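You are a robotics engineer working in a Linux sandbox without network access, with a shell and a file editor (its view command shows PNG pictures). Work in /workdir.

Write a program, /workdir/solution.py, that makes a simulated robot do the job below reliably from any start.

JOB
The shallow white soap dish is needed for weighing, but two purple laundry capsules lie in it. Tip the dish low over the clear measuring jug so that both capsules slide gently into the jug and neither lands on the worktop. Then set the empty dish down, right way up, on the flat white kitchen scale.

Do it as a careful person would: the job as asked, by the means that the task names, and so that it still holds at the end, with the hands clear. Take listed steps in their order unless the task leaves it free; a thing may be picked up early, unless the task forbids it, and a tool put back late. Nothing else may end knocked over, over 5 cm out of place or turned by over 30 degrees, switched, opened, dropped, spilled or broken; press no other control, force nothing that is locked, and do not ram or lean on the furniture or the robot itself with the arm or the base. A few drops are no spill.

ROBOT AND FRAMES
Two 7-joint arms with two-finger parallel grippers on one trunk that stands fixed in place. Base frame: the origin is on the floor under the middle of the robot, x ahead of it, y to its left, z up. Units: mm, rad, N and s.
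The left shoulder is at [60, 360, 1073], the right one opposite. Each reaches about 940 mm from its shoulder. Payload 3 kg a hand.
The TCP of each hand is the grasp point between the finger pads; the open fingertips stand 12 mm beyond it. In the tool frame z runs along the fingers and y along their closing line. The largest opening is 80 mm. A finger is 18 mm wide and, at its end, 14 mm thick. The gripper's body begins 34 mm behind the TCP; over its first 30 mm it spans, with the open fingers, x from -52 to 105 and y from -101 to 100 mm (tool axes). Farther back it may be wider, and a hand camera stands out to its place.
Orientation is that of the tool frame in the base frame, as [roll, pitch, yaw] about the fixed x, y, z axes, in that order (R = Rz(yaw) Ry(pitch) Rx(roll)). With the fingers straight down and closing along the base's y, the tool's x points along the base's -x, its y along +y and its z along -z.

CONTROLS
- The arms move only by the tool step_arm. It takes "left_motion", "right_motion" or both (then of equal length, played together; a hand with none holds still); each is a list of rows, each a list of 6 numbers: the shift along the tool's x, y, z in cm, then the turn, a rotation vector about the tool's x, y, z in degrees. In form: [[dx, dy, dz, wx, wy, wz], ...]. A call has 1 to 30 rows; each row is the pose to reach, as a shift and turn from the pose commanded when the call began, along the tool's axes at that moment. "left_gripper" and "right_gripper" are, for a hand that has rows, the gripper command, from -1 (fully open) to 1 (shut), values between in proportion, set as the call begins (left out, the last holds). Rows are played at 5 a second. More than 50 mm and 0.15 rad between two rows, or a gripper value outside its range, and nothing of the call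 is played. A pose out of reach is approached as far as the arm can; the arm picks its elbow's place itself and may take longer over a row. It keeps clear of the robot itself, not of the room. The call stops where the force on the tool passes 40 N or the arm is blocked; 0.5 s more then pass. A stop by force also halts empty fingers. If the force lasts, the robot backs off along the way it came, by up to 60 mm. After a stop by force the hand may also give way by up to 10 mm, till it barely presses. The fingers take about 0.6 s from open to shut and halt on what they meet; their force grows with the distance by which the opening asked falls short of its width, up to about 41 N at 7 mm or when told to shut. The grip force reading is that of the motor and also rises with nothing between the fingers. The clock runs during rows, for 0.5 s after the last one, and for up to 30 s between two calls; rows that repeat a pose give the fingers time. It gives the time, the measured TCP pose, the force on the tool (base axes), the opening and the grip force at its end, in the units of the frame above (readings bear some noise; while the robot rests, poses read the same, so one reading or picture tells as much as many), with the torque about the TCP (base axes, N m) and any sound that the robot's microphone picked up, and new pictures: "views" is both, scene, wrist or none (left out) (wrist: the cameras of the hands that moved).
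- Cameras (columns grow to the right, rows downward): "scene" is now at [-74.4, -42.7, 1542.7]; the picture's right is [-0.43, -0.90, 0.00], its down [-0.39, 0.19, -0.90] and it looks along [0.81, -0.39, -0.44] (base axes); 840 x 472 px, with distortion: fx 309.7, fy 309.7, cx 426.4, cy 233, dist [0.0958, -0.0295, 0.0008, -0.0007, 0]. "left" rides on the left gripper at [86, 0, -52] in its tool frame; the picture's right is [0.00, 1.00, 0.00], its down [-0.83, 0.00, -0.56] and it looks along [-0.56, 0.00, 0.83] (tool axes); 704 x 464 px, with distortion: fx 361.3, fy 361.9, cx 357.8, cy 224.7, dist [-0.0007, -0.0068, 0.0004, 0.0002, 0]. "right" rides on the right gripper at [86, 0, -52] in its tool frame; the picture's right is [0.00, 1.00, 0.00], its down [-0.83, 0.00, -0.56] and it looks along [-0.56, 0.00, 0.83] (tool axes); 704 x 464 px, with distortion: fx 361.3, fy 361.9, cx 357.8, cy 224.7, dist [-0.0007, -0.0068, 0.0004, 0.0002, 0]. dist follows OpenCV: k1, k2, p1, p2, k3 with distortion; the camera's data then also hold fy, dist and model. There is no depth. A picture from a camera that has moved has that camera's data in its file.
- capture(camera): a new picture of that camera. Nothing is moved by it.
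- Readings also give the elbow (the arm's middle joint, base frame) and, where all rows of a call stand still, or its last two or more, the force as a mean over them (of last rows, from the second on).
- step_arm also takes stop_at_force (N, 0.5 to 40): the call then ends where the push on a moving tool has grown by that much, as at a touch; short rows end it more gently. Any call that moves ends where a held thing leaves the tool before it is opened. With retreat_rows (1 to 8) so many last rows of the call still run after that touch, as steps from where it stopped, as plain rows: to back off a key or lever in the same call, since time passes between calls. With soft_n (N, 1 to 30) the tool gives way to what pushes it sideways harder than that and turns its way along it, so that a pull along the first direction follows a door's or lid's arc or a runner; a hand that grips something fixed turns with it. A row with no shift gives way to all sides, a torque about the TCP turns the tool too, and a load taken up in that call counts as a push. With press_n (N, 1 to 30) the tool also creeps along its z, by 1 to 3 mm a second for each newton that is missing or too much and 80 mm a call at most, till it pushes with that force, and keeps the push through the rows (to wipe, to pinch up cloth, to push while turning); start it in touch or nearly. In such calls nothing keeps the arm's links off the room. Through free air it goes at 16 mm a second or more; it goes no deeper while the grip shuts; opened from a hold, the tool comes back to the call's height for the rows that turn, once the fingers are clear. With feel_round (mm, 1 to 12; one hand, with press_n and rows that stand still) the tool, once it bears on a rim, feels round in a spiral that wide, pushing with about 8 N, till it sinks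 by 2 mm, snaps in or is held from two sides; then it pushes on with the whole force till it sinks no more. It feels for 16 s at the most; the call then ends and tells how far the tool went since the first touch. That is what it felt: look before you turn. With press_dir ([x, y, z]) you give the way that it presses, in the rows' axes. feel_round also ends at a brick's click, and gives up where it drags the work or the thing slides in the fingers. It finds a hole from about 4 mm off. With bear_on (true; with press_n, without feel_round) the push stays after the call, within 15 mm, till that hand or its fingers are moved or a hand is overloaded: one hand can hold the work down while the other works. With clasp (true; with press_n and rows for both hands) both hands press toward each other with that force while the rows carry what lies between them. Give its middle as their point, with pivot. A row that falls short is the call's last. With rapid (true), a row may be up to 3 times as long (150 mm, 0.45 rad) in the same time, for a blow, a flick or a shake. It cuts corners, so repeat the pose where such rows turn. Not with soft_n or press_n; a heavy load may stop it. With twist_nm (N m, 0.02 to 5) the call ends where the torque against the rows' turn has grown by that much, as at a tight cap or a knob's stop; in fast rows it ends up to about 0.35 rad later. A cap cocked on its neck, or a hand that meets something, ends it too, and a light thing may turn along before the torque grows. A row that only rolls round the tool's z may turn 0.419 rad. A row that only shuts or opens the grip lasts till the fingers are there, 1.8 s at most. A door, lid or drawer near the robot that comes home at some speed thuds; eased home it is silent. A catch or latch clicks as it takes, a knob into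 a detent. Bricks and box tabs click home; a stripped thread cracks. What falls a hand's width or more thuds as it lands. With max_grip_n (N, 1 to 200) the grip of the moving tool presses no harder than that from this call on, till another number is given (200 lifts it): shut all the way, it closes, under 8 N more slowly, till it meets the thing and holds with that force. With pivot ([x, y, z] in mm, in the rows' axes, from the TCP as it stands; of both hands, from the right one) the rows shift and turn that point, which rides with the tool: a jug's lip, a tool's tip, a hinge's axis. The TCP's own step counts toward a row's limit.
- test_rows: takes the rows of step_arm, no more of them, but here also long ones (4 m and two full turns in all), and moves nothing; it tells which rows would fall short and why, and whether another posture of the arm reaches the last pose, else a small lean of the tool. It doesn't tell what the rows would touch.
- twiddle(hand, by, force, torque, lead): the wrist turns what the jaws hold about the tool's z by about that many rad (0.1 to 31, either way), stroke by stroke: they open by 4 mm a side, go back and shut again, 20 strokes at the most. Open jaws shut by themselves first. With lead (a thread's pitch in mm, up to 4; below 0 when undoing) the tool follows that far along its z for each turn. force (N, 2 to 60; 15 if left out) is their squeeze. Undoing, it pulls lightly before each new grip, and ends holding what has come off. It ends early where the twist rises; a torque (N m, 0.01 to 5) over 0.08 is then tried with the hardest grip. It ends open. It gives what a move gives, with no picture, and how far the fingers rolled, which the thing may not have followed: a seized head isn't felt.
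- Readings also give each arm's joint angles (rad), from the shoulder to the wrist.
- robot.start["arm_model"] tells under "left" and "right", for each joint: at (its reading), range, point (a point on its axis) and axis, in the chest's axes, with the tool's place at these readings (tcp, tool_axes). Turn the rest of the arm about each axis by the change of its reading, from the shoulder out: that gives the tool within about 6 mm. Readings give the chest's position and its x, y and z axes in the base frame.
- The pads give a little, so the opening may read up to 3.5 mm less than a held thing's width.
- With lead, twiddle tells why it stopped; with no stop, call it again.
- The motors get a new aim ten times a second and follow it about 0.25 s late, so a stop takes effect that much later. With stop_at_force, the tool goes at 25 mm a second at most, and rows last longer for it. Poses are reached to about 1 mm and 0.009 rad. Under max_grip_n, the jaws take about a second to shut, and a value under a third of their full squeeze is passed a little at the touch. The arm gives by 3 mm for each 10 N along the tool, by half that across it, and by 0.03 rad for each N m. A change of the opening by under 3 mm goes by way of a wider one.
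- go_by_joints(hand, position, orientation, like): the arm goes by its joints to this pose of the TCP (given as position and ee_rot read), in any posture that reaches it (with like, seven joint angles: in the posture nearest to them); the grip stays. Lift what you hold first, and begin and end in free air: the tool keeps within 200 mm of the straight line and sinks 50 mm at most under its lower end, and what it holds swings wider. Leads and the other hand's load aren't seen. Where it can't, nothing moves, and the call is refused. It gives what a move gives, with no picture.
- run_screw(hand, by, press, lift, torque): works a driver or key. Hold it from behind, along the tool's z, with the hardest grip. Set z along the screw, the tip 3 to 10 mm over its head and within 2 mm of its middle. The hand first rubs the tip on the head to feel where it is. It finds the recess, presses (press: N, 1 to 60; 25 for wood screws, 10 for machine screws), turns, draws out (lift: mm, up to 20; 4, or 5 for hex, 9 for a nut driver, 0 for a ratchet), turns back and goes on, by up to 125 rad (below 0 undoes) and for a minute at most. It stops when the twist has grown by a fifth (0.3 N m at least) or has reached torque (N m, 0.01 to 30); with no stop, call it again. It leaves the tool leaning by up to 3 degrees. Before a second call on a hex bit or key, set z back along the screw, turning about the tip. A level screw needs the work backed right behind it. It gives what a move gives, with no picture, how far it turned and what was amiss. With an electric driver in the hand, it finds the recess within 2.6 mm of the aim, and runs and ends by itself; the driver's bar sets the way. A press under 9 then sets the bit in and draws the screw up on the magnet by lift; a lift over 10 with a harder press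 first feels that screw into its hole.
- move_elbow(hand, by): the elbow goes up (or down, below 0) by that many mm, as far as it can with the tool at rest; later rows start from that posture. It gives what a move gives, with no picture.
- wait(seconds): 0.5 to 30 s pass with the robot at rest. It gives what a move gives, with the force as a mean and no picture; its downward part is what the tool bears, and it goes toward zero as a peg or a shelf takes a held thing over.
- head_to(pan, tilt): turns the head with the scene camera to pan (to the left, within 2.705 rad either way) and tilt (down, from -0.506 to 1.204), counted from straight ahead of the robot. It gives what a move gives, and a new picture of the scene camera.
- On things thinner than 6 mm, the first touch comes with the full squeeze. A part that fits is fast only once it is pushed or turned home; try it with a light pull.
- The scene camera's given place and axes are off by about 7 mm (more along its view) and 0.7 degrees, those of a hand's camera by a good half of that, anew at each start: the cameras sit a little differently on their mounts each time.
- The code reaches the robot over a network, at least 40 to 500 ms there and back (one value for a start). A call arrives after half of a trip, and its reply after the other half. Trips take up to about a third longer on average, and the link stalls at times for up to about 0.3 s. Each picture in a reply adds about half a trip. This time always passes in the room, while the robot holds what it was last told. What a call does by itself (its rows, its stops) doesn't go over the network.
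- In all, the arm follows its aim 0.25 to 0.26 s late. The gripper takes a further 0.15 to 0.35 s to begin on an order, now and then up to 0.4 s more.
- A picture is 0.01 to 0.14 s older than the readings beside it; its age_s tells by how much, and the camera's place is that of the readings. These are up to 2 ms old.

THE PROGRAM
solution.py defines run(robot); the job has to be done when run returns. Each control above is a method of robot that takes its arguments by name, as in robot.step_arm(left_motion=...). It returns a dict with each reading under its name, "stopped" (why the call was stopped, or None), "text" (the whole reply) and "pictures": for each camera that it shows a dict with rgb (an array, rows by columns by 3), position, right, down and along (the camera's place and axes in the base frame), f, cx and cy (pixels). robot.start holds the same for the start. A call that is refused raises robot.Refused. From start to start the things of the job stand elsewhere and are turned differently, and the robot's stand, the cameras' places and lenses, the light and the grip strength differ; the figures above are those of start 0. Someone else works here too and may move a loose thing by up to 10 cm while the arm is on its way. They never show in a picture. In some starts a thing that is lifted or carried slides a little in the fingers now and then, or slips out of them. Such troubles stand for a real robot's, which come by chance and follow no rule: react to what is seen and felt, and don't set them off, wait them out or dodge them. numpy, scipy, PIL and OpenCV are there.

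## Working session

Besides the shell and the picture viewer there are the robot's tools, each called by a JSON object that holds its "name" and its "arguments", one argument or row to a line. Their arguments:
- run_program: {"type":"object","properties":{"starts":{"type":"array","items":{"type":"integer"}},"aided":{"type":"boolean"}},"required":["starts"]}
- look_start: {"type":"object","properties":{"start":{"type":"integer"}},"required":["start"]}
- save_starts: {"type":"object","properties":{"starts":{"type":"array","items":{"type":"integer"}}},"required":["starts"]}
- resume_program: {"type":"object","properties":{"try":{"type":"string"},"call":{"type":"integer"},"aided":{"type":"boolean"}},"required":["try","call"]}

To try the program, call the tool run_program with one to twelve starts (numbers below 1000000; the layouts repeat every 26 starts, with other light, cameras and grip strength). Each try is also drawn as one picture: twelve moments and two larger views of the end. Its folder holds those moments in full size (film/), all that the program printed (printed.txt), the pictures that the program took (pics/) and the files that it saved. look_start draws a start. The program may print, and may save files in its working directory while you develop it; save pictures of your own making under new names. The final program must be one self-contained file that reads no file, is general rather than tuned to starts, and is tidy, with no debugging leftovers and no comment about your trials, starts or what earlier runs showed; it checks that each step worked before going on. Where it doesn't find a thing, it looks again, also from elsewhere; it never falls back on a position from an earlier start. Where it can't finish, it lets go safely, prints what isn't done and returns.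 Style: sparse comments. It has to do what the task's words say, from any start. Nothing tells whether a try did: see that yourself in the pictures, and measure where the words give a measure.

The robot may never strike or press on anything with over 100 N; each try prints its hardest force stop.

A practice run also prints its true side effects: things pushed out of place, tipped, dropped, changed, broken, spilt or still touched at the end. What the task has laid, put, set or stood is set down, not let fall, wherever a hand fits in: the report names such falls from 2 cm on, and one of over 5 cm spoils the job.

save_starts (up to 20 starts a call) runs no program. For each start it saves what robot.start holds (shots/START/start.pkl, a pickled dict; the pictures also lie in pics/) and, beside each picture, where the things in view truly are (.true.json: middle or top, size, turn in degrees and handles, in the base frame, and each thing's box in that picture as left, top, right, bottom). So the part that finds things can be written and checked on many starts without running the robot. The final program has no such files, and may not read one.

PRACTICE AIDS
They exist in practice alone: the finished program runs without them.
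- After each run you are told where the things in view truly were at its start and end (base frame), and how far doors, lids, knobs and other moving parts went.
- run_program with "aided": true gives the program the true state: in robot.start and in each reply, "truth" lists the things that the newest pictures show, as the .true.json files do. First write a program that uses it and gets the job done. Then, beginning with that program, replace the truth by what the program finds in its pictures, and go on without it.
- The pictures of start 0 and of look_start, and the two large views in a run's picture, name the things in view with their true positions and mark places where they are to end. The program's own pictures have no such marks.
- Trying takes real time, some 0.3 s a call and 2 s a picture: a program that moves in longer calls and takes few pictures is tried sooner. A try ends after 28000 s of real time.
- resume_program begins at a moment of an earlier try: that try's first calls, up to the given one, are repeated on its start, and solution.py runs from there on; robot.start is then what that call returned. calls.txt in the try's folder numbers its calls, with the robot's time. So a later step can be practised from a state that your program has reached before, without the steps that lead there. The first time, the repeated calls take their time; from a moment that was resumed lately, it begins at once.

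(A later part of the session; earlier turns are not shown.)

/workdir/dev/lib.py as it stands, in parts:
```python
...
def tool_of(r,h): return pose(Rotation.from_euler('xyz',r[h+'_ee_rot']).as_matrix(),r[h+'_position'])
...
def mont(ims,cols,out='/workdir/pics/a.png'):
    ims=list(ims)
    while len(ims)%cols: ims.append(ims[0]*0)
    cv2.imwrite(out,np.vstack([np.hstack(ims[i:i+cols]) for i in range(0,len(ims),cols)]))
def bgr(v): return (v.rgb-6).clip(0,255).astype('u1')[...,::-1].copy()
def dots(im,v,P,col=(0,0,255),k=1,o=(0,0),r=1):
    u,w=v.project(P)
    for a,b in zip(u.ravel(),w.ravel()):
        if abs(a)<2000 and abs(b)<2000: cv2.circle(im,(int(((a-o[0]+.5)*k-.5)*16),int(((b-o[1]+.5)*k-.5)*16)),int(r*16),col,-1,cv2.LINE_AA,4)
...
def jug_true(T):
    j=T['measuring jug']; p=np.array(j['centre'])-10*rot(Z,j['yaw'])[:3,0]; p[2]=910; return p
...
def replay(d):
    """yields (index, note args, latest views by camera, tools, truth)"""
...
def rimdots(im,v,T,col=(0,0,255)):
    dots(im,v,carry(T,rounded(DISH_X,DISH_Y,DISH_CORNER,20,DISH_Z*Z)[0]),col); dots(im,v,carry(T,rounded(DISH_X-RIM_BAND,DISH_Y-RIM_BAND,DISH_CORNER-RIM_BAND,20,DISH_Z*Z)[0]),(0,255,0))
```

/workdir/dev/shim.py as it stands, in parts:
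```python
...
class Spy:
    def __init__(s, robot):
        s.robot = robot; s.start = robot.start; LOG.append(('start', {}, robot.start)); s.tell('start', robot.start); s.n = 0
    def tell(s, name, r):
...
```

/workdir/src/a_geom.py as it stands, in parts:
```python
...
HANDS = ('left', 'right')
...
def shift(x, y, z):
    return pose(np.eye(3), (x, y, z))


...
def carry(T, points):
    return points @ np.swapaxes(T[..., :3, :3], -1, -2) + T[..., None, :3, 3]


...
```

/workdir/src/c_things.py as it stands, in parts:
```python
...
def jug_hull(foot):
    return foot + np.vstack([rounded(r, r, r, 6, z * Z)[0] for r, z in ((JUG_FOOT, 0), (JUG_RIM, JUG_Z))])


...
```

{"name": "run_program", "arguments": {
  "starts": [26,27,28,30,31,32],
  "aided": true
}}

```text
start 26: the program ran to its end; ended at 91 s after 40 calls; force stops 0; side effects: none; picture: runs/012_start26/film.png
truly, at the start (base frame, mm): soap dish middle [701.0, -148.0, 922.0], turned 45.0 degrees; measuring jug middle [844.0, -313.0, 982.0], turned 38.0 degrees; laundry capsule middle [685.0, -163.0, 929.0], turned 45.0 degrees; laundry capsule middle [716.0, -132.0, 929.0], turned 45.0 degrees; kitchen scale pan top [897.0, -62.0, 928.0], turned -135.0 degrees; tap spout middle [603.0, -741.0, 1182.0], turned to 0.0 degrees (shut 0.0, open 60.0)
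truly, at the end (base frame, mm): soap dish middle [894.0, -64.0, 940.0], turned 134.0 degrees; measuring jug middle [846.0, -312.0, 982.0], turned 38.0 degrees; laundry capsule middle [820.0, -321.0, 932.0], turned 32.0 degrees; laundry capsule middle [813.0, -301.0, 932.0], turned -146.0 degrees; kitchen scale pan top [897.0, -62.0, 928.0], turned -135.0 degrees; kitchen scale tare button middle [785.0, -27.0, 929.0], slid to -0.0 (shut 0.0, open 2.0); kitchen scale middle [885.0, -49.0, 919.0], turned -135.0 degrees
truly, parts that move: tap spout turns from 0 (shut) to 60 (open) degrees: 0 at the start, 0 to 0 on the way, 0 at the end; kitchen scale tare button slides from 0 (shut) to 2 (open) mm: -0 at the start, -0 to -0 on the way, -0 at the end; top laundry counter drawer slides from 0 (shut) to 475 (open) mm: 0 at the start, 0 to 0 on the way, 0 at the end; second laundry counter drawer slides from 0 (shut) to 475 (open) mm: 0 at the start, 0 to 0 on the way, 0 at the end
y", line 943, in run
    try: _run(Spy(robot))
         ~~~~^^^^^^^^^^^^
  File "solution.py", line 897, in run
    except (Setback, robot.Refused) as trouble:
    ...<6 lines>...
            note('SETBACK2', trouble)
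TypeError: catching classes that do not inherit from BaseException is not allowed

start 27: the program ran to its end; ended at 93 s after 42 calls; force stops 0; side effects: none; picture: runs/012_start27/film.png
truly, at the start (base frame, mm): soap dish middle [623.0, -171.0, 922.0], turned 45.0 degrees; measuring jug middle [708.0, -305.0, 982.0], turned 27.0 degrees; laundry capsule middle [607.0, -186.0, 929.0], turned 45.0 degrees; laundry capsule middle [638.0, -155.0, 929.0], turned 45.0 degrees; kitchen scale pan top [820.0, -84.0, 928.0], turned -135.0 degrees
truly, at the end (base frame, mm): soap dish middle [815.0, -87.0, 940.0], turned 119.0 degrees; measuring jug middle [708.0, -305.0, 982.0], turned 27.0 degrees; laundry capsule middle [711.0, -312.0, 923.0], turned 153.0 degrees; laundry capsule middle [664.0, -315.0, 934.0], turned -134.0 degrees; kitchen scale pan top [820.0, -84.0, 928.0], turned -135.0 degrees; kitchen scale tare button middle [707.0, -50.0, 929.0], slid to -0.0 (shut 0.0, open 2.0); kitchen scale middle [807.0, -72.0, 919.0], turned -135.0 degrees; sponge middle [913.0, -418.0, 926.0]
truly, parts that move: kitchen scale tare button slides from 0 (shut) to 2 (open) mm: -0 at the start, -0 to -0 on the way, -0 at the end; top laundry counter drawer slides from 0 (shut) to 475 (open) mm: 0 at the start, 0 to 0 on the way, 0 at the end; second laundry counter drawer slides from 0 (shut) to 475 (open) mm: 0 at the start, 0 to 0 on the way, 0 at the end; tap spout turns from 0 (shut) to 60 (open) degrees: 0 at the start, 0 to 0 on the way, 0 at the end
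True True True False

start 28: the program ran to its end; ended at 85 s after 38 calls; force stops 0; side effects: none; picture: runs/012_start28/film.png
truly, at the start (base frame, mm): soap dish middle [535.0, 170.0, 922.0], turned 90.0 degrees; measuring jug middle [694.0, 144.0, 982.0], turned 93.0 degrees; laundry capsule middle [535.0, 148.0, 929.0], turned 90.0 degrees; laundry capsule middle [535.0, 192.0, 929.0], turned 90.0 degrees; kitchen scale pan top [613.0, 370.0, 928.0], turned -90.0 degrees
truly, at the end (base frame, mm): soap dish middle [614.0, 368.0, 940.0], turned 89.0 degrees; measuring jug middle [694.0, 141.0, 982.0], turned 93.0 degrees; laundry capsule middle [678.0, 140.0, 923.0], turned -33.0 degrees; laundry capsule middle [712.0, 107.0, 934.0], turned -174.0 degrees; kitchen scale pan top [613.0, 370.0, 928.0], turned -90.0 degrees; kitchen scale tare button middle [509.0, 315.0, 929.0], slid to -0.0 (shut 0.0, open 2.0); kitchen scale middle [595.0, 370.0, 919.0], turned -90.0 degrees; top laundry counter drawer middle [576.0, 345.0, 780.0], slid to 0.0 (shut 0.0, open 475.0); scrubbing brush middle [810.0, 434.0, 952.0], turned -100.0 degrees
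truly, parts that move: kitchen scale tare button slides from 0 (shut) to 2 (open) mm: -0 at the start, -0 to -0 on the way, -0 at the end; top laundry counter drawer slides from 0 (shut) to 475 (open) mm: 0 at the start, 0 to 0 on the way, 0 at the end; second laundry counter drawer slides from 0 (shut) to 475 (open) mm: 0 at the start, 0 to 0 on the way, 0 at the end; tap spout turns from 0 (shut) to 60 (open) degrees: 0 at the start, 0 to 0 on the way, 0 at the end
y", line 943, in run
    try: _run(Spy(robot))
         ~~~~^^^^^^^^^^^^
  File "solution.py", line 897, in run
    except (Setback, robot.Refused) as trouble:
    ...<6 lines>...
            note('SETBACK2', trouble)
TypeError: catching classes that do not inherit from BaseException is not allowed

start 30: the program ran to its end; ended at 92 s after 43 calls; force stops 0; side effects: none; picture: runs/012_start30/film.png
truly, at the start (base frame, mm): soap dish middle [675.0, -174.0, 922.0], turned 45.0 degrees; measuring jug middle [747.0, -404.0, 982.0], turned -73.0 degrees; laundry capsule middle [659.0, -190.0, 929.0], turned 45.0 degrees; laundry capsule middle [690.0, -158.0, 929.0], turned 45.0 degrees; kitchen scale pan top [871.0, -88.0, 928.0], turned -135.0 degrees
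truly, at the end (base frame, mm): soap dish middle [867.0, -91.0, 940.0], turned 134.0 degrees; measuring jug middle [746.0, -402.0, 982.0], turned -72.0 degrees; laundry capsule middle [754.0, -394.0, 932.0], turned -98.0 degrees; laundry capsule middle [720.0, -376.0, 934.0], turned -83.0 degrees; kitchen scale pan top [871.0, -88.0, 928.0], turned -135.0 degrees; tap spout middle [603.0, -740.0, 1182.0], turned to 0.0 degrees (shut 0.0, open 60.0); sponge middle [964.0, -421.0, 926.0]; kitchen scale tare button middle [759.0, -53.0, 929.0], slid to -0.0 (shut 0.0, open 2.0)
truly, parts that move: tap spout turns from 0 (shut) to 60 (open) degrees: 0 at the start, 0 to 0 on the way, 0 at the end; kitchen scale tare button slides from 0 (shut) to 2 (open) mm: -0 at the start, -0 to -0 on the way, -0 at the end; top laundry counter drawer slides from 0 (shut) to 475 (open) mm: 0 at the start, 0 to 0 on the way, 0 at the end; second laundry counter drawer slides from 0 (shut) to 475 (open) mm: 0 at the start, 0 to 0 on the way, 0 at the end; tap lever turns from 0 (shut) to 40 (open) degrees: -0 at the start, -0 to -0 on the way, -0 at the end
y", line 943, in run
    try: _run(Spy(robot))
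         ~~~~^^^^^^^^^^^^
  File "solution.py", line 897, in run
    except (Setback, robot.Refused) as trouble:
    ...<6 lines>...
            note('SETBACK2', trouble)
TypeError: catching classes that do not inherit from BaseException is not allowed

start 31: the program ran to its end; ended at 81 s after 42 calls; force stops 0; side effects: none; picture: runs/012_start31/film.png
truly, at the start (base frame, mm): soap dish middle [498.0, 270.0, 922.0], turned 90.0 degrees; measuring jug middle [661.0, 249.0, 982.0], turned -92.0 degrees; laundry capsule middle [498.0, 248.0, 929.0], turned 90.0 degrees; laundry capsule middle [498.0, 292.0, 929.0], turned 90.0 degrees; kitchen scale pan top [576.0, 470.0, 928.0], turned -90.0 degrees
truly, at the end (base frame, mm): soap dish middle [581.0, 465.0, 940.0], turned 90.0 degrees; measuring jug middle [663.0, 250.0, 982.0], turned -92.0 degrees; laundry capsule middle [665.0, 244.0, 935.0], turned -56.0 degrees; laundry capsule middle [659.0, 282.0, 923.0], turned -16.0 degrees; kitchen scale pan top [576.0, 470.0, 928.0], turned -90.0 degrees; kitchen scale tare button middle [472.0, 415.0, 929.0], slid to -0.0 (shut 0.0, open 2.0); kitchen scale middle [558.0, 470.0, 919.0], turned -90.0 degrees
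truly, parts that move: kitchen scale tare button slides from 0 (shut) to 2 (open) mm: -0 at the start, -0 to -0 on the way, -0 at the end; top laundry counter drawer slides from 0 (shut) to 475 (open) mm: 0 at the start, 0 to 0 on the way, 0 at the end; second laundry counter drawer slides from 0 (shut) to 475 (open) mm: 0 at the start, 0 to 0 on the way, 0 at the end
y", line 943, in run
    try: _run(Spy(robot))
         ~~~~^^^^^^^^^^^^
  File "solution.py", line 897, in run
    except (Setback, robot.Refused) as trouble:
    ...<6 lines>...
            note('SETBACK2', trouble)
TypeError: catching classes that do not inherit from BaseException is not allowed

start 32: the program ran to its end; ended at 45 s after 19 calls; force stops 0; side effects: soap dish tipped; soap dish is still touched; soap dish doesn't lie flat; picture: runs/012_start32/film.png
truly, at the start (base frame, mm): soap dish middle [579.0, -197.0, 922.0], turned 45.0 degrees; measuring jug middle [677.0, -383.0, 982.0], turned -95.0 degrees; laundry capsule middle [564.0, -213.0, 929.0], turned 45.0 degrees; laundry capsule middle [595.0, -182.0, 929.0], turned 45.0 degrees; kitchen scale pan top [776.0, -111.0, 928.0], turned -135.0 degrees
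truly, at the end (base frame, mm): soap dish middle [659.0, -436.0, 1107.0], turned 166.0 degrees; measuring jug middle [677.0, -383.0, 982.0], turned -95.0 degrees; laundry capsule middle [681.0, -428.0, 1104.0], turned 159.0 degrees; laundry capsule middle [639.0, -420.0, 1107.0], turned 164.0 degrees; kitchen scale pan top [776.0, -111.0, 928.0], turned -135.0 degrees; sponge middle [869.0, -445.0, 926.0]; tap spout middle [568.0, -776.0, 1182.0], turned to 0.0 degrees (shut 0.0, open 60.0); plug middle [753.0, -692.0, 926.0], turned -135.0 degrees; kitchen scale tare button middle [663.0, -77.0, 929.0], slid to -0.0 (shut 0.0, open 2.0); kitchen scale middle [763.0, -98.0, 919.0], turned -135.0 degrees; tap lever middle [581.0, -873.0, 982.0], turned to -0.0 degrees (shut 0.0, open 40.0)
truly, parts that move: kitchen scale tare button slides from 0 (shut) to 2 (open) mm: -0 at the start, -0 to -0 on the way, -0 at the end; top laundry counter drawer slides from 0 (shut) to 475 (open) mm: 0 at the start, 0 to 0 on the way, 0 at the end; second laundry counter drawer slides from 0 (shut) to 475 (open) mm: 0 at the start, 0 to 0 on the way, 0 at the end; tap spout turns from 0 (shut) to 60 (open) degrees: 0 at the start, 0 to 0 on the way, 0 at the end; tap lever turns from 0 (shut) to 40 (open) degrees: -0 at the start, -0 to -0 on the way, -0 at the end
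y", line 943, in run
    try: _run(Spy(robot))
         ~~~~^^^^^^^^^^^^
  File "solution.py", line 897, in run
    except (Setback, robot.Refused) as trouble:
    ...<6 lines>...
            note('SETBACK2', trouble)
TypeError: catching classes that do not inherit from BaseException is not allowed
```

```bash
cd /workdir && sed -i 's/s.robot = robot; s.start = robot.start;/s.robot = robot; s.Refused = robot.Refused; s.start = robot.start;/' dev/shim.py && for s in 26 28 30 31 32; do echo == $s; grep -v '^      T' runs/012_start$s/log.txt | grep -B7 -m1 'Traceback' | cut -c1-200; grep -m1 'Setback:\|Moved:' runs/012_start$s/log.txt; done; echo; cut -c1-200 runs/012_start27/log.txt | sed 's/ q\[[^]]*\]//; s/ kitc.*//'
```

```text
== 26
    #35 t84.0 right n3 p[683.9, -251.1, 1228.6] q[0.22, 0.15, -0.04, 1.5, 0.0, 1.36, -0.01] w80.1 F[-0.3, 0.1, -0.3]  
dish <827.0 -20.0 934.3|0.0 0.0 136.1> 1.91
    #38 t90.1 right n17 p[690.7, -160.1, 1226.4] q[0.35, 0.27, -0.03, 1.34, -0.08, 1.42, 0.69] w80.1 F[-0.3, -0.7, -0.6]  
dish <823.5 -11.4 942.0|0.0 0.0 135.7> 2.01
survey <896.4 -64.0 927.6|0.0 0.0 -45.7> 1.13 [ 832.  -322.1  911. ] 0.61
purple 0.00
state [0.3 0.2 0. ] 0.49 True False 2033.56 0.00
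Traceback (most recent call last):
<run_path>.Setback: the arm cannot reach the dish and go on with it
== 28
dish <526.2 386.4 915.3|0.0 0.0 -0.1> 2.18
survey <612.8 368.1 928.2|0.0 0.0 -0.5> 0.97 [692.2 123.9 911.1] 0.51
purple 0.00
state [-1.2  2.7  0. ] 0.54 True False 2232.21 0.00
grasp 8 [3.23 -inf 3.14 -inf 2.91 -inf 3.37 -inf 3.56 -inf 3.54 -inf -inf -inf -inf -inf -inf -inf -inf -inf -inf -inf -inf -inf]
    #37 t84.8 left n25 p[462.7, 381.5, 1109.1] q[0.16, -0.62, -0.08, 2.65, -0.55, 0.91, -1.13] w12.3 F[0.6, 0.3, 0.6]  
dish <614.6 369.1 925.5|0.0 0.0 -1.2> 2.75
Traceback (most recent call last):
<run_path>.Moved: the dish has been moved
== 30
    #34 t77.2 right n30 p[672.6, -277.7, 1245.8] q[0.36, 0.27, -0.28, 1.27, 0.05, 1.67, -0.16] w80.2 F[0.0, 0.0, 0.3]  
    #35 t78.6 right n3 p[663.1, -287.4, 1253.5] q[0.37, 0.22, -0.29, 1.31, 0.06, 1.66, -0.04] w80.2 F[-0.3, -0.2, -1.1]  
dish <803.0 -46.2 936.3|0.0 0.0 134.8> 1.49
    #38 t84.4 right n17 p[672.2, -221.5, 1252.4] q[0.49, 0.3, -0.36, 1.21, 0.13, 1.68, 0.56] w80.2 F[0.6, 0.3, -0.3]  
dish <799.1 -39.8 943.9|0.0 0.0 135.6> 1.73
    #41 t91.0 right n17 p[687.4, -349.2, 1252.0] q[0.27, 0.3, -0.31, 1.21, 0.07, 1.68, -0.66] w80.2 F[-0.3, 0.4, 0.3]  
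dish <863.8 -156.9 926.4|0.0 0.0 132.9> 1.45
Traceback (most recent call last):
<run_path>.Setback: the dish, the jug and the scale are not all to be seen
== 31
    #33 t64.2 left n5 p[517.6, 460.3, 1137.4] q[0.08, -0.46, -0.19, 2.46, -0.55, 0.87, -1.31] w11.5 F[0.2, 0.2, -0.4]  
    #34 t68.2 left n17 p[552.0, 348.2, 1270.2] q[0.03, -0.04, -0.0, 1.56, 0.0, 1.83, 0.0] w80.0 F[-0.1, 1.1, -0.6]  
dish <496.6 479.8 926.2|0.0 0.0 -0.4> 1.97
    #37 t73.6 left n17 p[564.8, 385.3, 1270.2] q[0.02, -0.03, -0.02, 1.56, -0.12, 1.78, -0.57] w80.0 F[-0.2, -0.7, 0.7]  
dish <602.7 430.0 913.5|0.0 0.0 88.9> 1.77
    #40 t80.0 left n17 p[561.9, 308.4, 1269.8] q[0.04, -0.03, 0.01, 1.56, 0.11, 1.79, 0.56] w80.0 F[0.3, -0.4, -0.8]  
dish <497.3 480.8 920.9|0.0 0.0 -0.0> 1.94
Traceback (most recent call last):
<run_path>.Setback: the dish, the jug and the scale are not all to be seen
== 32
pour 1.22 75
    #14 t39.4 right n25 p[640.2, -479.8, 1108.4] q[0.15, 0.02, -0.43, 2.01, 0.39, 0.96, -3.33] w3.6 F[0.4, -0.9, -3.3]  
held <656.8 -440.0 1088.9|-0.4 0.2 74.0> 2.03 [-1.36 -1.33  1.27 -0.34  0.18  0.5 ] 15.88
watch [ 682.3 -363.1  911. ] 0.36 [ 679.1 -370.   910.9] 0.33
    #17 t43.8 right n11 p[646.3, -459.1, 1140.8] q[0.27, 0.06, -0.32, 1.88, -0.49, 1.17, -2.79] w3.6 F[-1.0, -0.5, -1.8]  
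held <656.2 -443.7 1098.4|0.3 43.7 75.7> 1.88 [-0.22 -0.57  0.41 -0.35  0.16  0.11] 16.63
watch [ 669.2 -359.9  911. ] 0.33 [ 678.8 -368.8  911. ] 0.27
Traceback (most recent call last):
<run_path>.Moved: the jug has been moved

      T start soap[623 -171 922]/45/0 meas[708 -305 982]/27/0 laun[607 -186 929]/45/0 laun[638 -155 929]/45/0
    #1 t4.9 left n8 p[361.7, 128.2, 1342.9] w80.0 F[0.0, 0.5, -0.3]  
first <618.4 -170.0 913.4|0.0 0.0 135.2> <812.7 -87.4 935.0|0.0 0.0 -45.5> [ 690.1 -312.   914. ]
    #2 t9.2 right n17 p[585.9, -267.7, 1265.8] w80.0 F[1.4, 1.0, -0.2]  
      T #3 right soap[623 -171 922]/45/0 meas[708 -305 982]/27/0 laun[607 -186 929]/45/0 laun[638 -155 929]/45/0
      T #4 left soap[623 -171 922]/45/0 meas[708 -305 982]/27/0 laun[607 -186 929]/45/0 laun[638 -155 929]/45/0
dish <620.7 -168.7 908.7|0.0 0.0 135.5> 4.49
survey <815.9 -85.2 928.9|0.0 0.0 -45.7> 1.06 [ 691.7 -312.2  908.7] 0.58
purple 2858.43
state [-0.2  1.2  0. ] 0.57 False False 0.00 0.00
grasp 12 [-inf -inf -inf -inf -inf -inf -inf -inf -inf -inf -inf -inf 4.46 -inf 4.16 -inf 3.84 -inf -inf -inf -inf -inf -inf -inf]
    #5 t18.9 right n25 p[579.4, -121.1, 1103.7] w11.3 F[-0.2, 0.0, 0.1]  
      T #6 right soap[623 -171 922]/45/0 meas[708 -305 982]/27/0 laun[607 -186 929]/45/0 laun[638 -155 929]/45/0
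dish <621.4 -170.2 909.5|0.0 0.0 135.4> 4.33
    #7 t22.1 right n7 p[582.1, -120.9, 993.7] w11.3 F[-0.1, 0.8, -0.5]  
      T #8 right soap[623 -171 922]/45/0 meas[708 -305 982]/27/0 laun[607 -186 929]/45/0 laun[638 -155 929]/45/0
dish <622.6 -170.4 909.2|0.0 0.0 135.3> 3.41
    #9 t24.9 right n5 p[595.2, -134.5, 936.8] w11.3 F[0.3, -0.2, 0.2]  
    #10 t27.5 right n7 p[597.6, -138.6, 927.1] w11.3 F[0.8, 0.4, 0.6] stopped in row 7 (right hand): the force on the tool changed by as much as was asked;
touch True -0.47
    #11 t30.0 right n6 p[597.4, -138.2, 928.1] w3.5 F[-1.2, 0.4, 3.5]  
    #12 t32.9 right n10 p[597.3, -139.0, 1104.6] w3.5 F[0.1, 0.4, -1.2]  
      T #13 right soap[623 -171 1098]/45/1 meas[708 -305 982]/27/0 laun[607 -187 1105]/44/1 laun[639 -156 1105]/46/1
held <623.1 -171.4 1085.4|0.3 0.8 -44.9> 2.18 [-1.18 -0.18  0.08 -0.6  -0.37 -0.06] 16.62
pour 1.20 75
    #14 t39.7 right n25 p[657.8, -420.1, 1105.3] w3.5 F[1.7, 0.4, -3.2]  
      T #15 right soap[674 -382 1099]/165/1 meas[708 -305 982]/27/0 laun[696 -389 1107]/163/1 laun[653 -376 1106]/166/1
held <669.6 -379.5 1086.5|-1.4 -0.6 74.4> 1.55 [-6.21 -0.56  0.14  0.08  0.8   0.13] 16.01
      T #16 left soap[674 -382 1099]/165/1 meas[708 -305 982]/27/0 laun[696 -389 1107]/163/1 laun[653 -376 1106]/166/1
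watch [ 690.5 -311.5  909.8] 0.59 [ 693.5 -315.1  909.8] 0.36
    #17 t44.3 right n11 p[668.6, -401.7, 1139.5] w3.5 F[0.0, -0.1, -1.8]  
      T #18 right soap[679 -379 1106]/165/45 meas[708 -305 982]/27/0 laun[705 -376 1107]/164/45 laun[665 -361 1103]/170/45
held <673.1 -386.1 1096.3|0.7 44.3 75.5> 1.94 [-5.43 -0.21  0.45 -0.09  0.35 -0.08] 15.67
      T #19 left soap[679 -379 1107]/165/45 meas[708 -305 982]/27/0 laun[705 -376 1107]/164/45 laun[665 -361 1103]/170/45
watch [ 691.  -310.3  909.8] 0.57 [ 693.7 -316.4  909.8] 0.30
    #20 t50.4 right n19 p[677.3, -362.1, 1148.0] w3.5 F[0.0, -0.2, -2.7]  ['heard: thud']
      T #21 right soap[683 -360 1107]/165/76 meas[708 -305 982]/27/0 laun[711 -312 923]/153/180 laun[664 -315 934]/-134/90
held <675.9 -371.8 1101.8|3.2 75.6 77.4> 1.24 [-4.5  -0.31  1.91 -0.03 -0.76 -0.17] 14.37
purple 0.00
    #22 t55.4 right n17 p[662.7, -412.4, 1108.1] w3.5 F[0.3, -0.5, -2.0]  
place 1.76 75
    #23 t58.7 right n12 p[778.1, -104.3, 1108.1] w3.5 F[0.8, -0.6, -2.0]  
      T #24 right soap[817 -89 1101]/119/1 meas[708 -305 982]/27/0 laun[711 -312 923]/153/180 laun[664 -315 934]/-134/90
held <817.3 -87.0 1086.8|0.5 -0.6 29.3> 1.44 [-2.37 -0.16  3.18  0.61 -0.64 -0.14] 13.56
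      T #25 left soap[817 -89 1101]/119/1 meas[708 -305 982]/27/0 laun[711 -312 923]/153/180 laun[664 -315 934]/-134/90
scale <818.8 -86.1 925.7|0.0 0.0 -45.4> 0.99
    #26 t62.3 right n6 p[778.2, -102.3, 984.8] w3.5 F[0.4, 0.3, -2.0]  
      T #27 right soap[816 -87 977]/119/1 meas[708 -305 982]/27/0 laun[711 -312 923]/153/180 laun[664 -315 934]/-134/90
held <816.8 -85.1 963.8|-0.1 0.0 28.9> 1.49 [-2.86 -0.1   2.31  0.43 -0.55  0.11] 14.26
      T #28 left soap[816 -87 977]/119/1 meas[708 -305 982]/27/0 laun[711 -312 923]/153/180 laun[664 -315 934]/-134/90
scale <820.1 -86.9 922.9|0.0 0.0 -45.4> 0.61
    #29 t65.4 right n3 p[777.5, -103.5, 958.1] w3.5 F[0.2, 0.3, -1.6]  
    #30 t67.5 right n7 p[777.4, -102.9, 947.2] w3.5 F[0.8, -0.9, 0.7] stopped in row 6 (right hand): the force on the tool changed by as much as was asked;
down <815.9 -85.3 926.4|-0.0 -0.3 29.5> <815.9 -85.2 927.8|0.0 0.0 29.3>
    #31 t69.8 right n6 p[777.1, -102.9, 948.6] w11.7 F[0.1, -0.4, 0.2]  
    #32 t72.0 right n6 p[758.3, -113.1, 1015.3] w11.7 F[-0.8, 0.5, 0.4]  
    #33 t73.9 right n5 p[757.9, -115.1, 1137.1] w11.7 F[0.1, -0.7, 0.3]  
    #34 t78.2 right n17 p[616.0, -245.7, 1251.2] w79.6 F[0.1, 0.2, 0.4]  
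      T #35 right soap[815 -87 940]/119/0 meas[708 -305 982]/27/0 laun[711 -312 923]/153/180 laun[664 -315 934]/-134/90
      T #36 left soap[815 -87 940]/119/0 meas[708 -305 982]/27/0 laun[711 -312 923]/153/180 laun[664 -315 934]/-134/90
dish <828.6 -115.4 937.1|0.0 0.0 135.9> 1.46
    #37 t84.6 right n17 p[620.2, -180.3, 1250.3] w79.6 F[-0.9, 0.4, 0.7]  
      T #38 right soap[815 -87 940]/119/0 meas[708 -305 982]/27/0 laun[711 -312 923]/153/180 laun[664 -315 934]/-134/90
      T #39 left soap[815 -87 940]/119/0 meas[708 -305 982]/27/0 laun[711 -312 923]/153/180 laun[664 -315 934]/-134/90
dish <725.0 -77.1 953.2|0.0 0.0 44.6> 1.77
    #40 t91.8 right n17 p[645.5, -306.2, 1250.9] w79.6 F[0.8, -0.5, -0.2]  
      T #41 right soap[815 -87 940]/119/0 meas[708 -305 982]/27/0 laun[711 -312 923]/153/180 laun[664 -315 934]/-134/90
      T #42 left soap[815 -87 940]/119/0 meas[708 -305 982]/27/0 laun[711 -312 923]/153/180 laun[664 -315 934]/-134/90
dish <817.8 -79.3 918.7|0.0 0.0 29.9> 2.50
survey <816.9 -85.3 928.2|0.0 0.0 -45.5> 1.15 [ 691.4 -312.7  909.8] 0.60
purple 0.00
state [ 1.4 -0.4  0. ] 0.57 True True 2276.51 0.00
```

```bash
cd /workdir/dev && cat > t_v1.py <<'EOF'
from lib import *
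ims=[]
for d in ['012_start26','012_start28','012_start30','012_start31']:
    seen=False
    for i,a,V,last,tr in replay(d):
        if a[0]=='down': seen=True
        if seen and a[0]=='dish':
            h='left' if d[-2:] in('28','31') else 'right'
            v=V[h]; im=bgr(v); rimdots(im,v,a[1]); ims.append(im); break
mont(ims,2)
ims=[]
for i,a,V,last,tr in replay('012_start32'):
    if a[0] in('watch','survey'):
        print(a[1:])
        for h in HANDS:
            v=V[h]; im=bgr(v); j=jug_true(tr); dots(im,v,jug_hull(j)[::3],(0,255,0)); dots(im,v,jug_hull(a[1] if a[0]=='watch' else a[3])[::3]); ims.append(im)
print(j)
mont(ims,2,'/workdir/pics/b.png')
EOF
python3 t_v1.py
```

```text
(array([[   0.7 ,    0.71,    0.  ,  777.34],
       [  -0.71,    0.7 ,    0.  , -113.36],
       [   0.  ,    0.  ,    1.  ,  928.95],
       [   0.  ,    0.  ,    0.  ,    1.  ]]), 1.176401138305664, array([ 675.2 , -370.46,  910.95]), 0.3810335397720337)
(array([ 682.3 , -363.14,  910.95]), 0.3616447448730469, array([ 679.06, -370.04,  910.95]), 0.3315531015396118)
(array([ 669.22, -359.94,  910.95]), 0.32575052976608276, array([ 678.84, -368.8 ,  910.95]), 0.2686200737953186)
[ 677.87 -373.04  910.  ]
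```

View /workdir/pics/a.png

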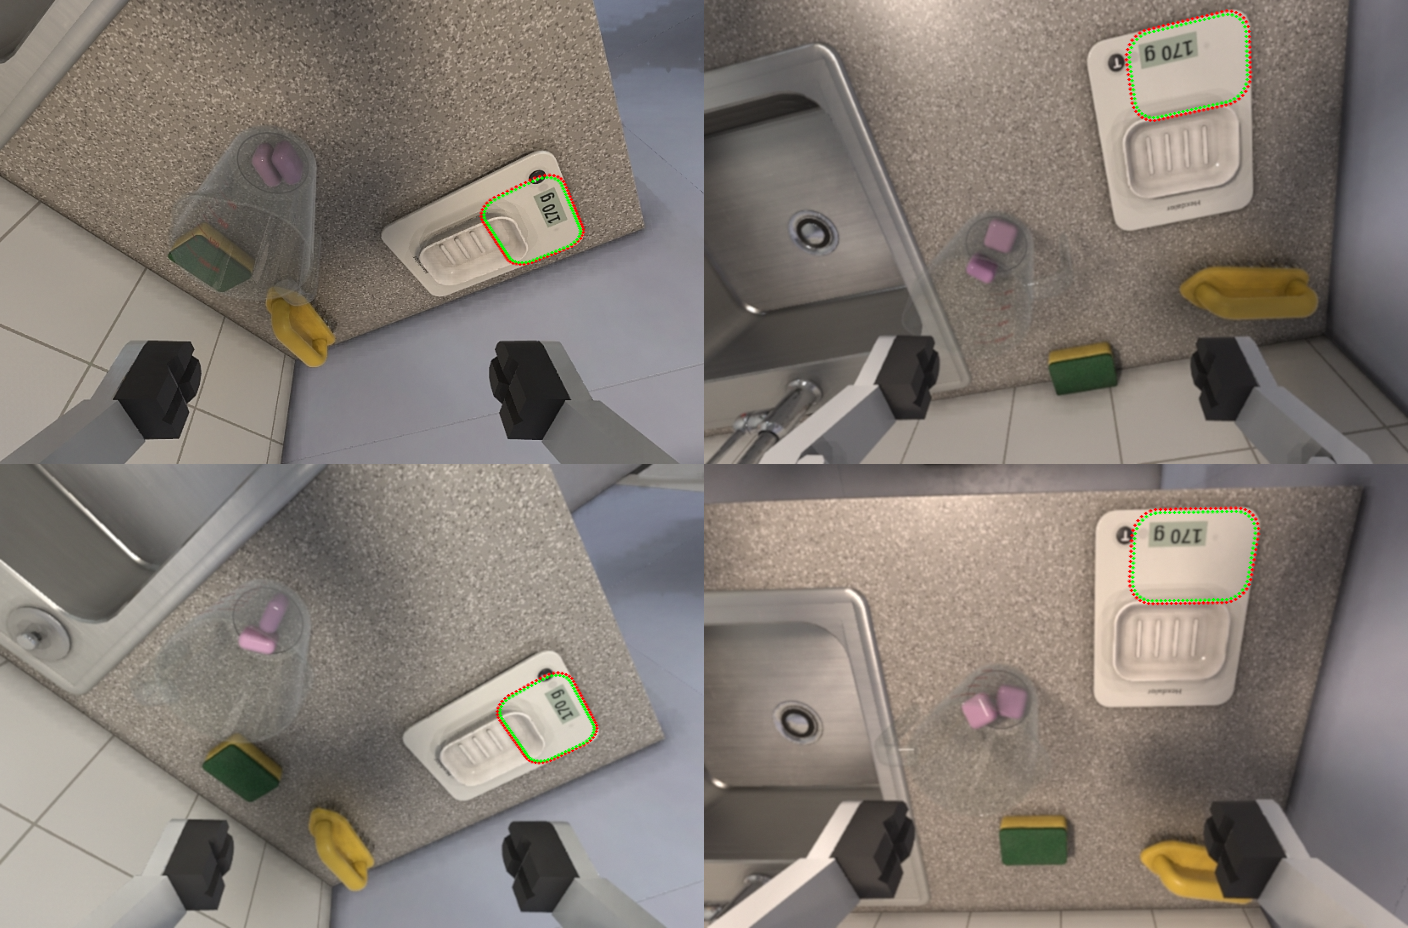

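View /workdir/pics/b.png

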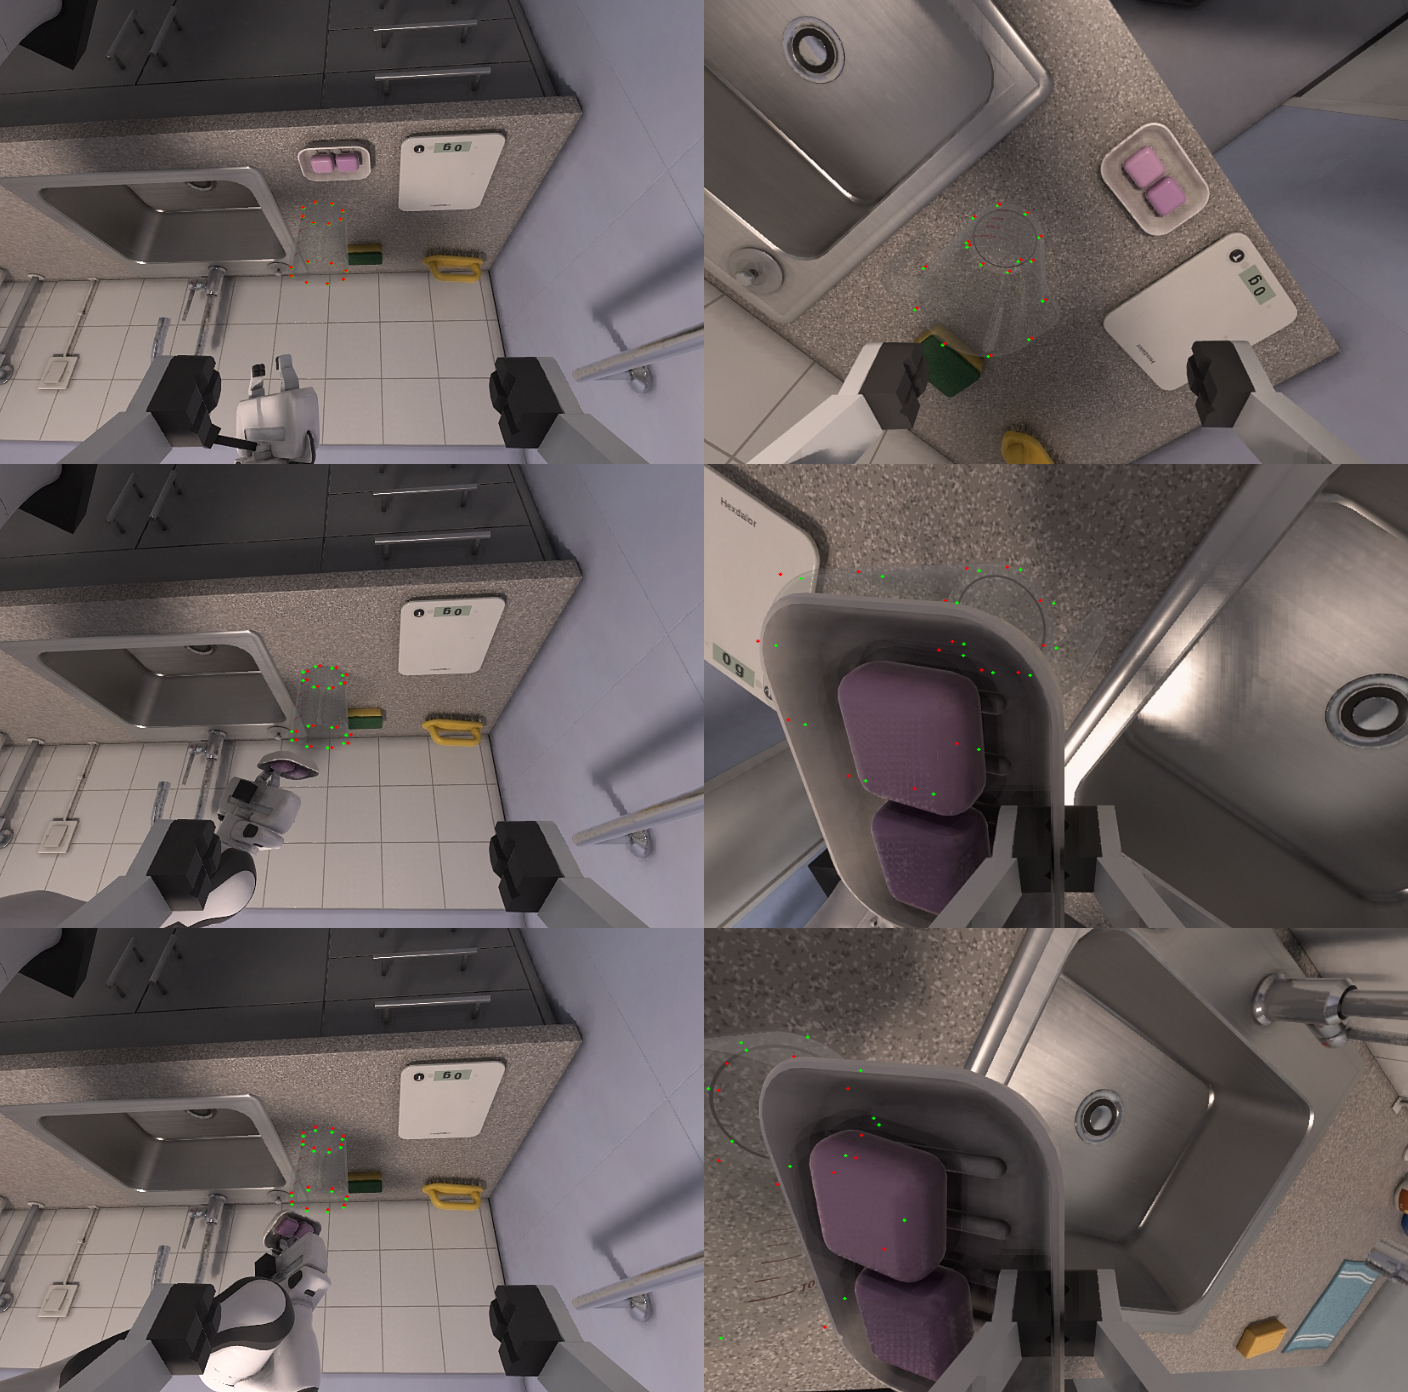

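```bash
cd /workdir/dev && cat > t_h2.py <<'EOF'
from lib import *
ims=[]
for d in sys.argv[1:]:
  print(d)
  for i,a,V,last,tr in replay(d):
    if a[0]=='held':
        h=V['last']; tool=tool_of(last,h); D=tr['soap dish']; est=(a[1]@shift(0,0,12))[:3,3]
        e=tool[:3,:3].T@(est-D['centre']); tc=carry(np.linalg.inv(tool),np.array([D['centre']]))[0]
        print('  t%.0f true'%last['t'],tc.round(1),'err',e.round(1),'tilt %.1f/%d'%(np.degrees(np.arccos(a[1][2,2])),D['tilt']),'q %.2f'%a[2],a[3].round(1),'%.1f'%a[4])
        if np.linalg.norm(e)>4:
            v=V[h]; im=((bgr(v)/255)**0.6*255).astype('u1'); rimdots(im,v,a[1]); im[v.open==0]//=2; ims.append(cv2.resize(im[60:,330:] if carry(np.linalg.inv(v.pose),a[1][None,:3,3])[0,0]>0 else im[60:,:374],None,fx=1.5,fy=1.5,interpolation=cv2.INTER_CUBIC))
if ims: mont(ims[:6],3)
EOF
python3 t_h2.py 012_start26 012_start27 012_start28 012_start30 012_start31 012_start32
```

```text
012_start26
  t34 true [ -4.1 -36.9  20.8] err [ 0.6 -0.3  1.4] tilt 0.6/1 q 2.30 [-2.1 -0.   1.4 -0.2 -0.3 -0.1] 13.3
  t41 true [ -4.  -35.5  21. ] err [ 0.1 -0.3  1.4] tilt 0.9/1 q 1.73 [-2.9  1.5  2.   0.5  0.2  0. ] 12.2
  t46 true [ -4.2 -36.9  21.8] err [-1.3  0.   1.9] tilt 44.1/45 q 1.78 [-4.   0.4  3.3  0.4 -1.   0.1] 10.9
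  t52 true [ -4.1 -36.9  21.7] err [-0.1  0.1  2. ] tilt 75.9/77 q 1.16 [-3.5  0.6  3.3  0.6  1.   0.1] 11.1
  t60 true [ -4.3 -36.6  21.5] err [ 0.2 -0.6  3. ] tilt 1.6/2 q 1.42 [-2.9  0.3  4.4  1.  -0.5  0.2] 10.3
  t64 true [ -4.1 -36.8  21.7] err [-0.5 -0.5  2.8] tilt 0.4/2 q 1.53 [-3.2  0.2  4.4  1.  -0.8  0.1] 10.2
012_start27
  t33 true [  1.1 -36.8  19.3] err [ 0.2 -0.3  0.7] tilt 0.8/1 q 2.18 [-1.2 -0.2  0.1 -0.6 -0.4 -0.1] 16.6
  t40 true [  2.1 -36.9  19.7] err [-5.3 -0.9 -0.2] tilt 1.6/1 q 1.55 [-6.2 -0.6  0.1  0.1  0.8  0.1] 16.0
  t44 true [  1.2 -36.9  19.6] err [-3.9 -0.5  0.4] tilt 44.3/45 q 1.94 [-5.4 -0.2  0.5 -0.1  0.4 -0.1] 15.7
  t50 true [  1.8 -36.5  19.6] err [-4.  -1.   1.9] tilt 75.6/76 q 1.24 [-4.5 -0.3  1.9 -0.  -0.8 -0.2] 14.4
  t59 true [  1.9 -37.2  20.2] err [-1.9 -0.3  2.1] tilt 0.8/1 q 1.44 [-2.4 -0.2  3.2  0.6 -0.6 -0.1] 13.6
  t62 true [  1.2 -36.3  20.2] err [-1.6 -1.2  1.4] tilt 0.1/1 q 1.49 [-2.9 -0.1  2.3  0.4 -0.5  0.1] 14.3
012_start28
  t32 true [ 0.5 37.5 20.1] err [1.4 0.6 0.3] tilt 1.1/1 q 1.82 [-1.   1.1  0.6  0.5  0.8  0. ] 16.6
  t37 true [ 0.4 36.5 20.4] err [1.3 1.4 0.8] tilt 0.7/0 q 2.60 [-1.   0.6  1.9 -0.3  0.3  0.1] 15.2
  t41 true [ 0.8 37.3 20.4] err [1.8 0.1 0.7] tilt 43.5/44 q 1.90 [-0.3  0.1  1.9 -0.4  1.2  0.2] 15.2
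  t47 true [ 0.1 37.7 20. ] err [ 2.3 -0.5  0.7] tilt 76.2/77 q 1.60 [-0.5 -0.1  1.5 -0.3  1.5  0.3] 15.5
  t56 true [ 0.9 36.9 20.2] err [ 1.5  1.  -0.8] tilt 1.9/2 q 1.50 [-0.4  1.1 -0.8  1.1  0.7  0.2] 17.9
  t60 true [ 0.4 37.1 19.7] err [ 2.  -0.6 -0.5] tilt 1.6/1 q 1.46 [-0.6 -0.8 -0.1 -0.2  1.3  0.2] 16.7
012_start30
  t32 true [  2.4 -36.6  20.6] err [ 0.2 -1.  -0.5] tilt 0.3/0 q 2.09 [ 0.2 -0.6  0.3 -0.4 -0.3 -0.1] 16.8
  t38 true [  2.  -36.5  20.9] err [ 2.  -1.9 -0.3] tilt 0.7/1 q 2.02 [ 1.2 -1.3  0.9 -0.3  0.2  0. ] 16.6
  t42 true [  2.  -36.6  21. ] err [ 1.5 -1.7 -0.3] tilt 43.2/44 q 1.62 [ 0.8 -1.1  1.3  0.3 -0.4  0.2] 16.1
  t48 true [  1.7 -36.7  20.8] err [ 0.9  0.2 -0.8] tilt 75.7/77 q 1.27 [ 0.1  0.9  0.9  0.6 -0.4 -0.1] 15.8
  t56 true [  1.4 -37.3  21.5] err [ 2.4  0.1 -1.1] tilt 1.1/1 q 1.14 [ 1.1  0.1  1.3  0.6  0.8 -0.3] 15.9
  t60 true [  2.1 -36.6  20.1] err [ 1.6 -1.8  0.3] tilt 0.7/2 q 1.43 [ 1.  -1.2  1.1  0.2  0.4 -0.2] 16.4
012_start31
  t30 true [-2.5 36.8 21.4] err [1.6 0.5 0.6] tilt 1.1/0 q 1.87 [ 0.7  0.2  1.1  0.3 -1.2 -0. ] 14.6
  t35 true [-2.  36.4 21.4] err [0.7 0.5 1. ] tilt 1.0/1 q 2.29 [-0.3 -0.2  1.4  0.2 -0.4 -0.4] 13.8
  t38 true [-1.5 36.9 21.6] err [ 0.9 -0.7  0.7] tilt 43.5/44 q 1.78 [ 0.8 -1.2  1.8 -0.4 -0.9 -0.2] 13.6
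  t44 true [-2.6 36.7 21.3] err [ 1.7 -0.6  2. ] tilt 75.7/77 q 1.27 [ 0.3 -1.4  3.2 -0.9 -0.5 -0.2] 12.2
  t51 true [-2.5 36.8 21.9] err [1.3 0.7 1.3] tilt 0.7/1 q 1.52 [ 0.1  0.3  2.7 -0.4 -0.7 -0.2] 13.0
  t54 true [-1.9 37.3 21.4] err [0.8 0.5 1.8] tilt 0.4/1 q 1.34 [ 0.2  0.3  3.  -0.8 -0.6 -0. ] 12.8
012_start32
  t33 true [  2.9 -37.   21. ] err [-0.9 -0.2  0.4] tilt 0.8/1 q 2.35 [-0.6 -0.1  1.7 -0.1 -0.4  0.2] 15.2
  t39 true [  2.3 -37.5  20.7] err [-0.6 -0.9  0.3] tilt 0.5/1 q 2.03 [-1.4 -1.3  1.3 -0.3  0.2  0.5] 15.9
  t44 true [  2.5 -36.4  20.8] err [ 0.  -1.2 -0.7] tilt 43.7/44 q 1.88 [-0.2 -0.6  0.4 -0.3  0.2  0.1] 16.6
```

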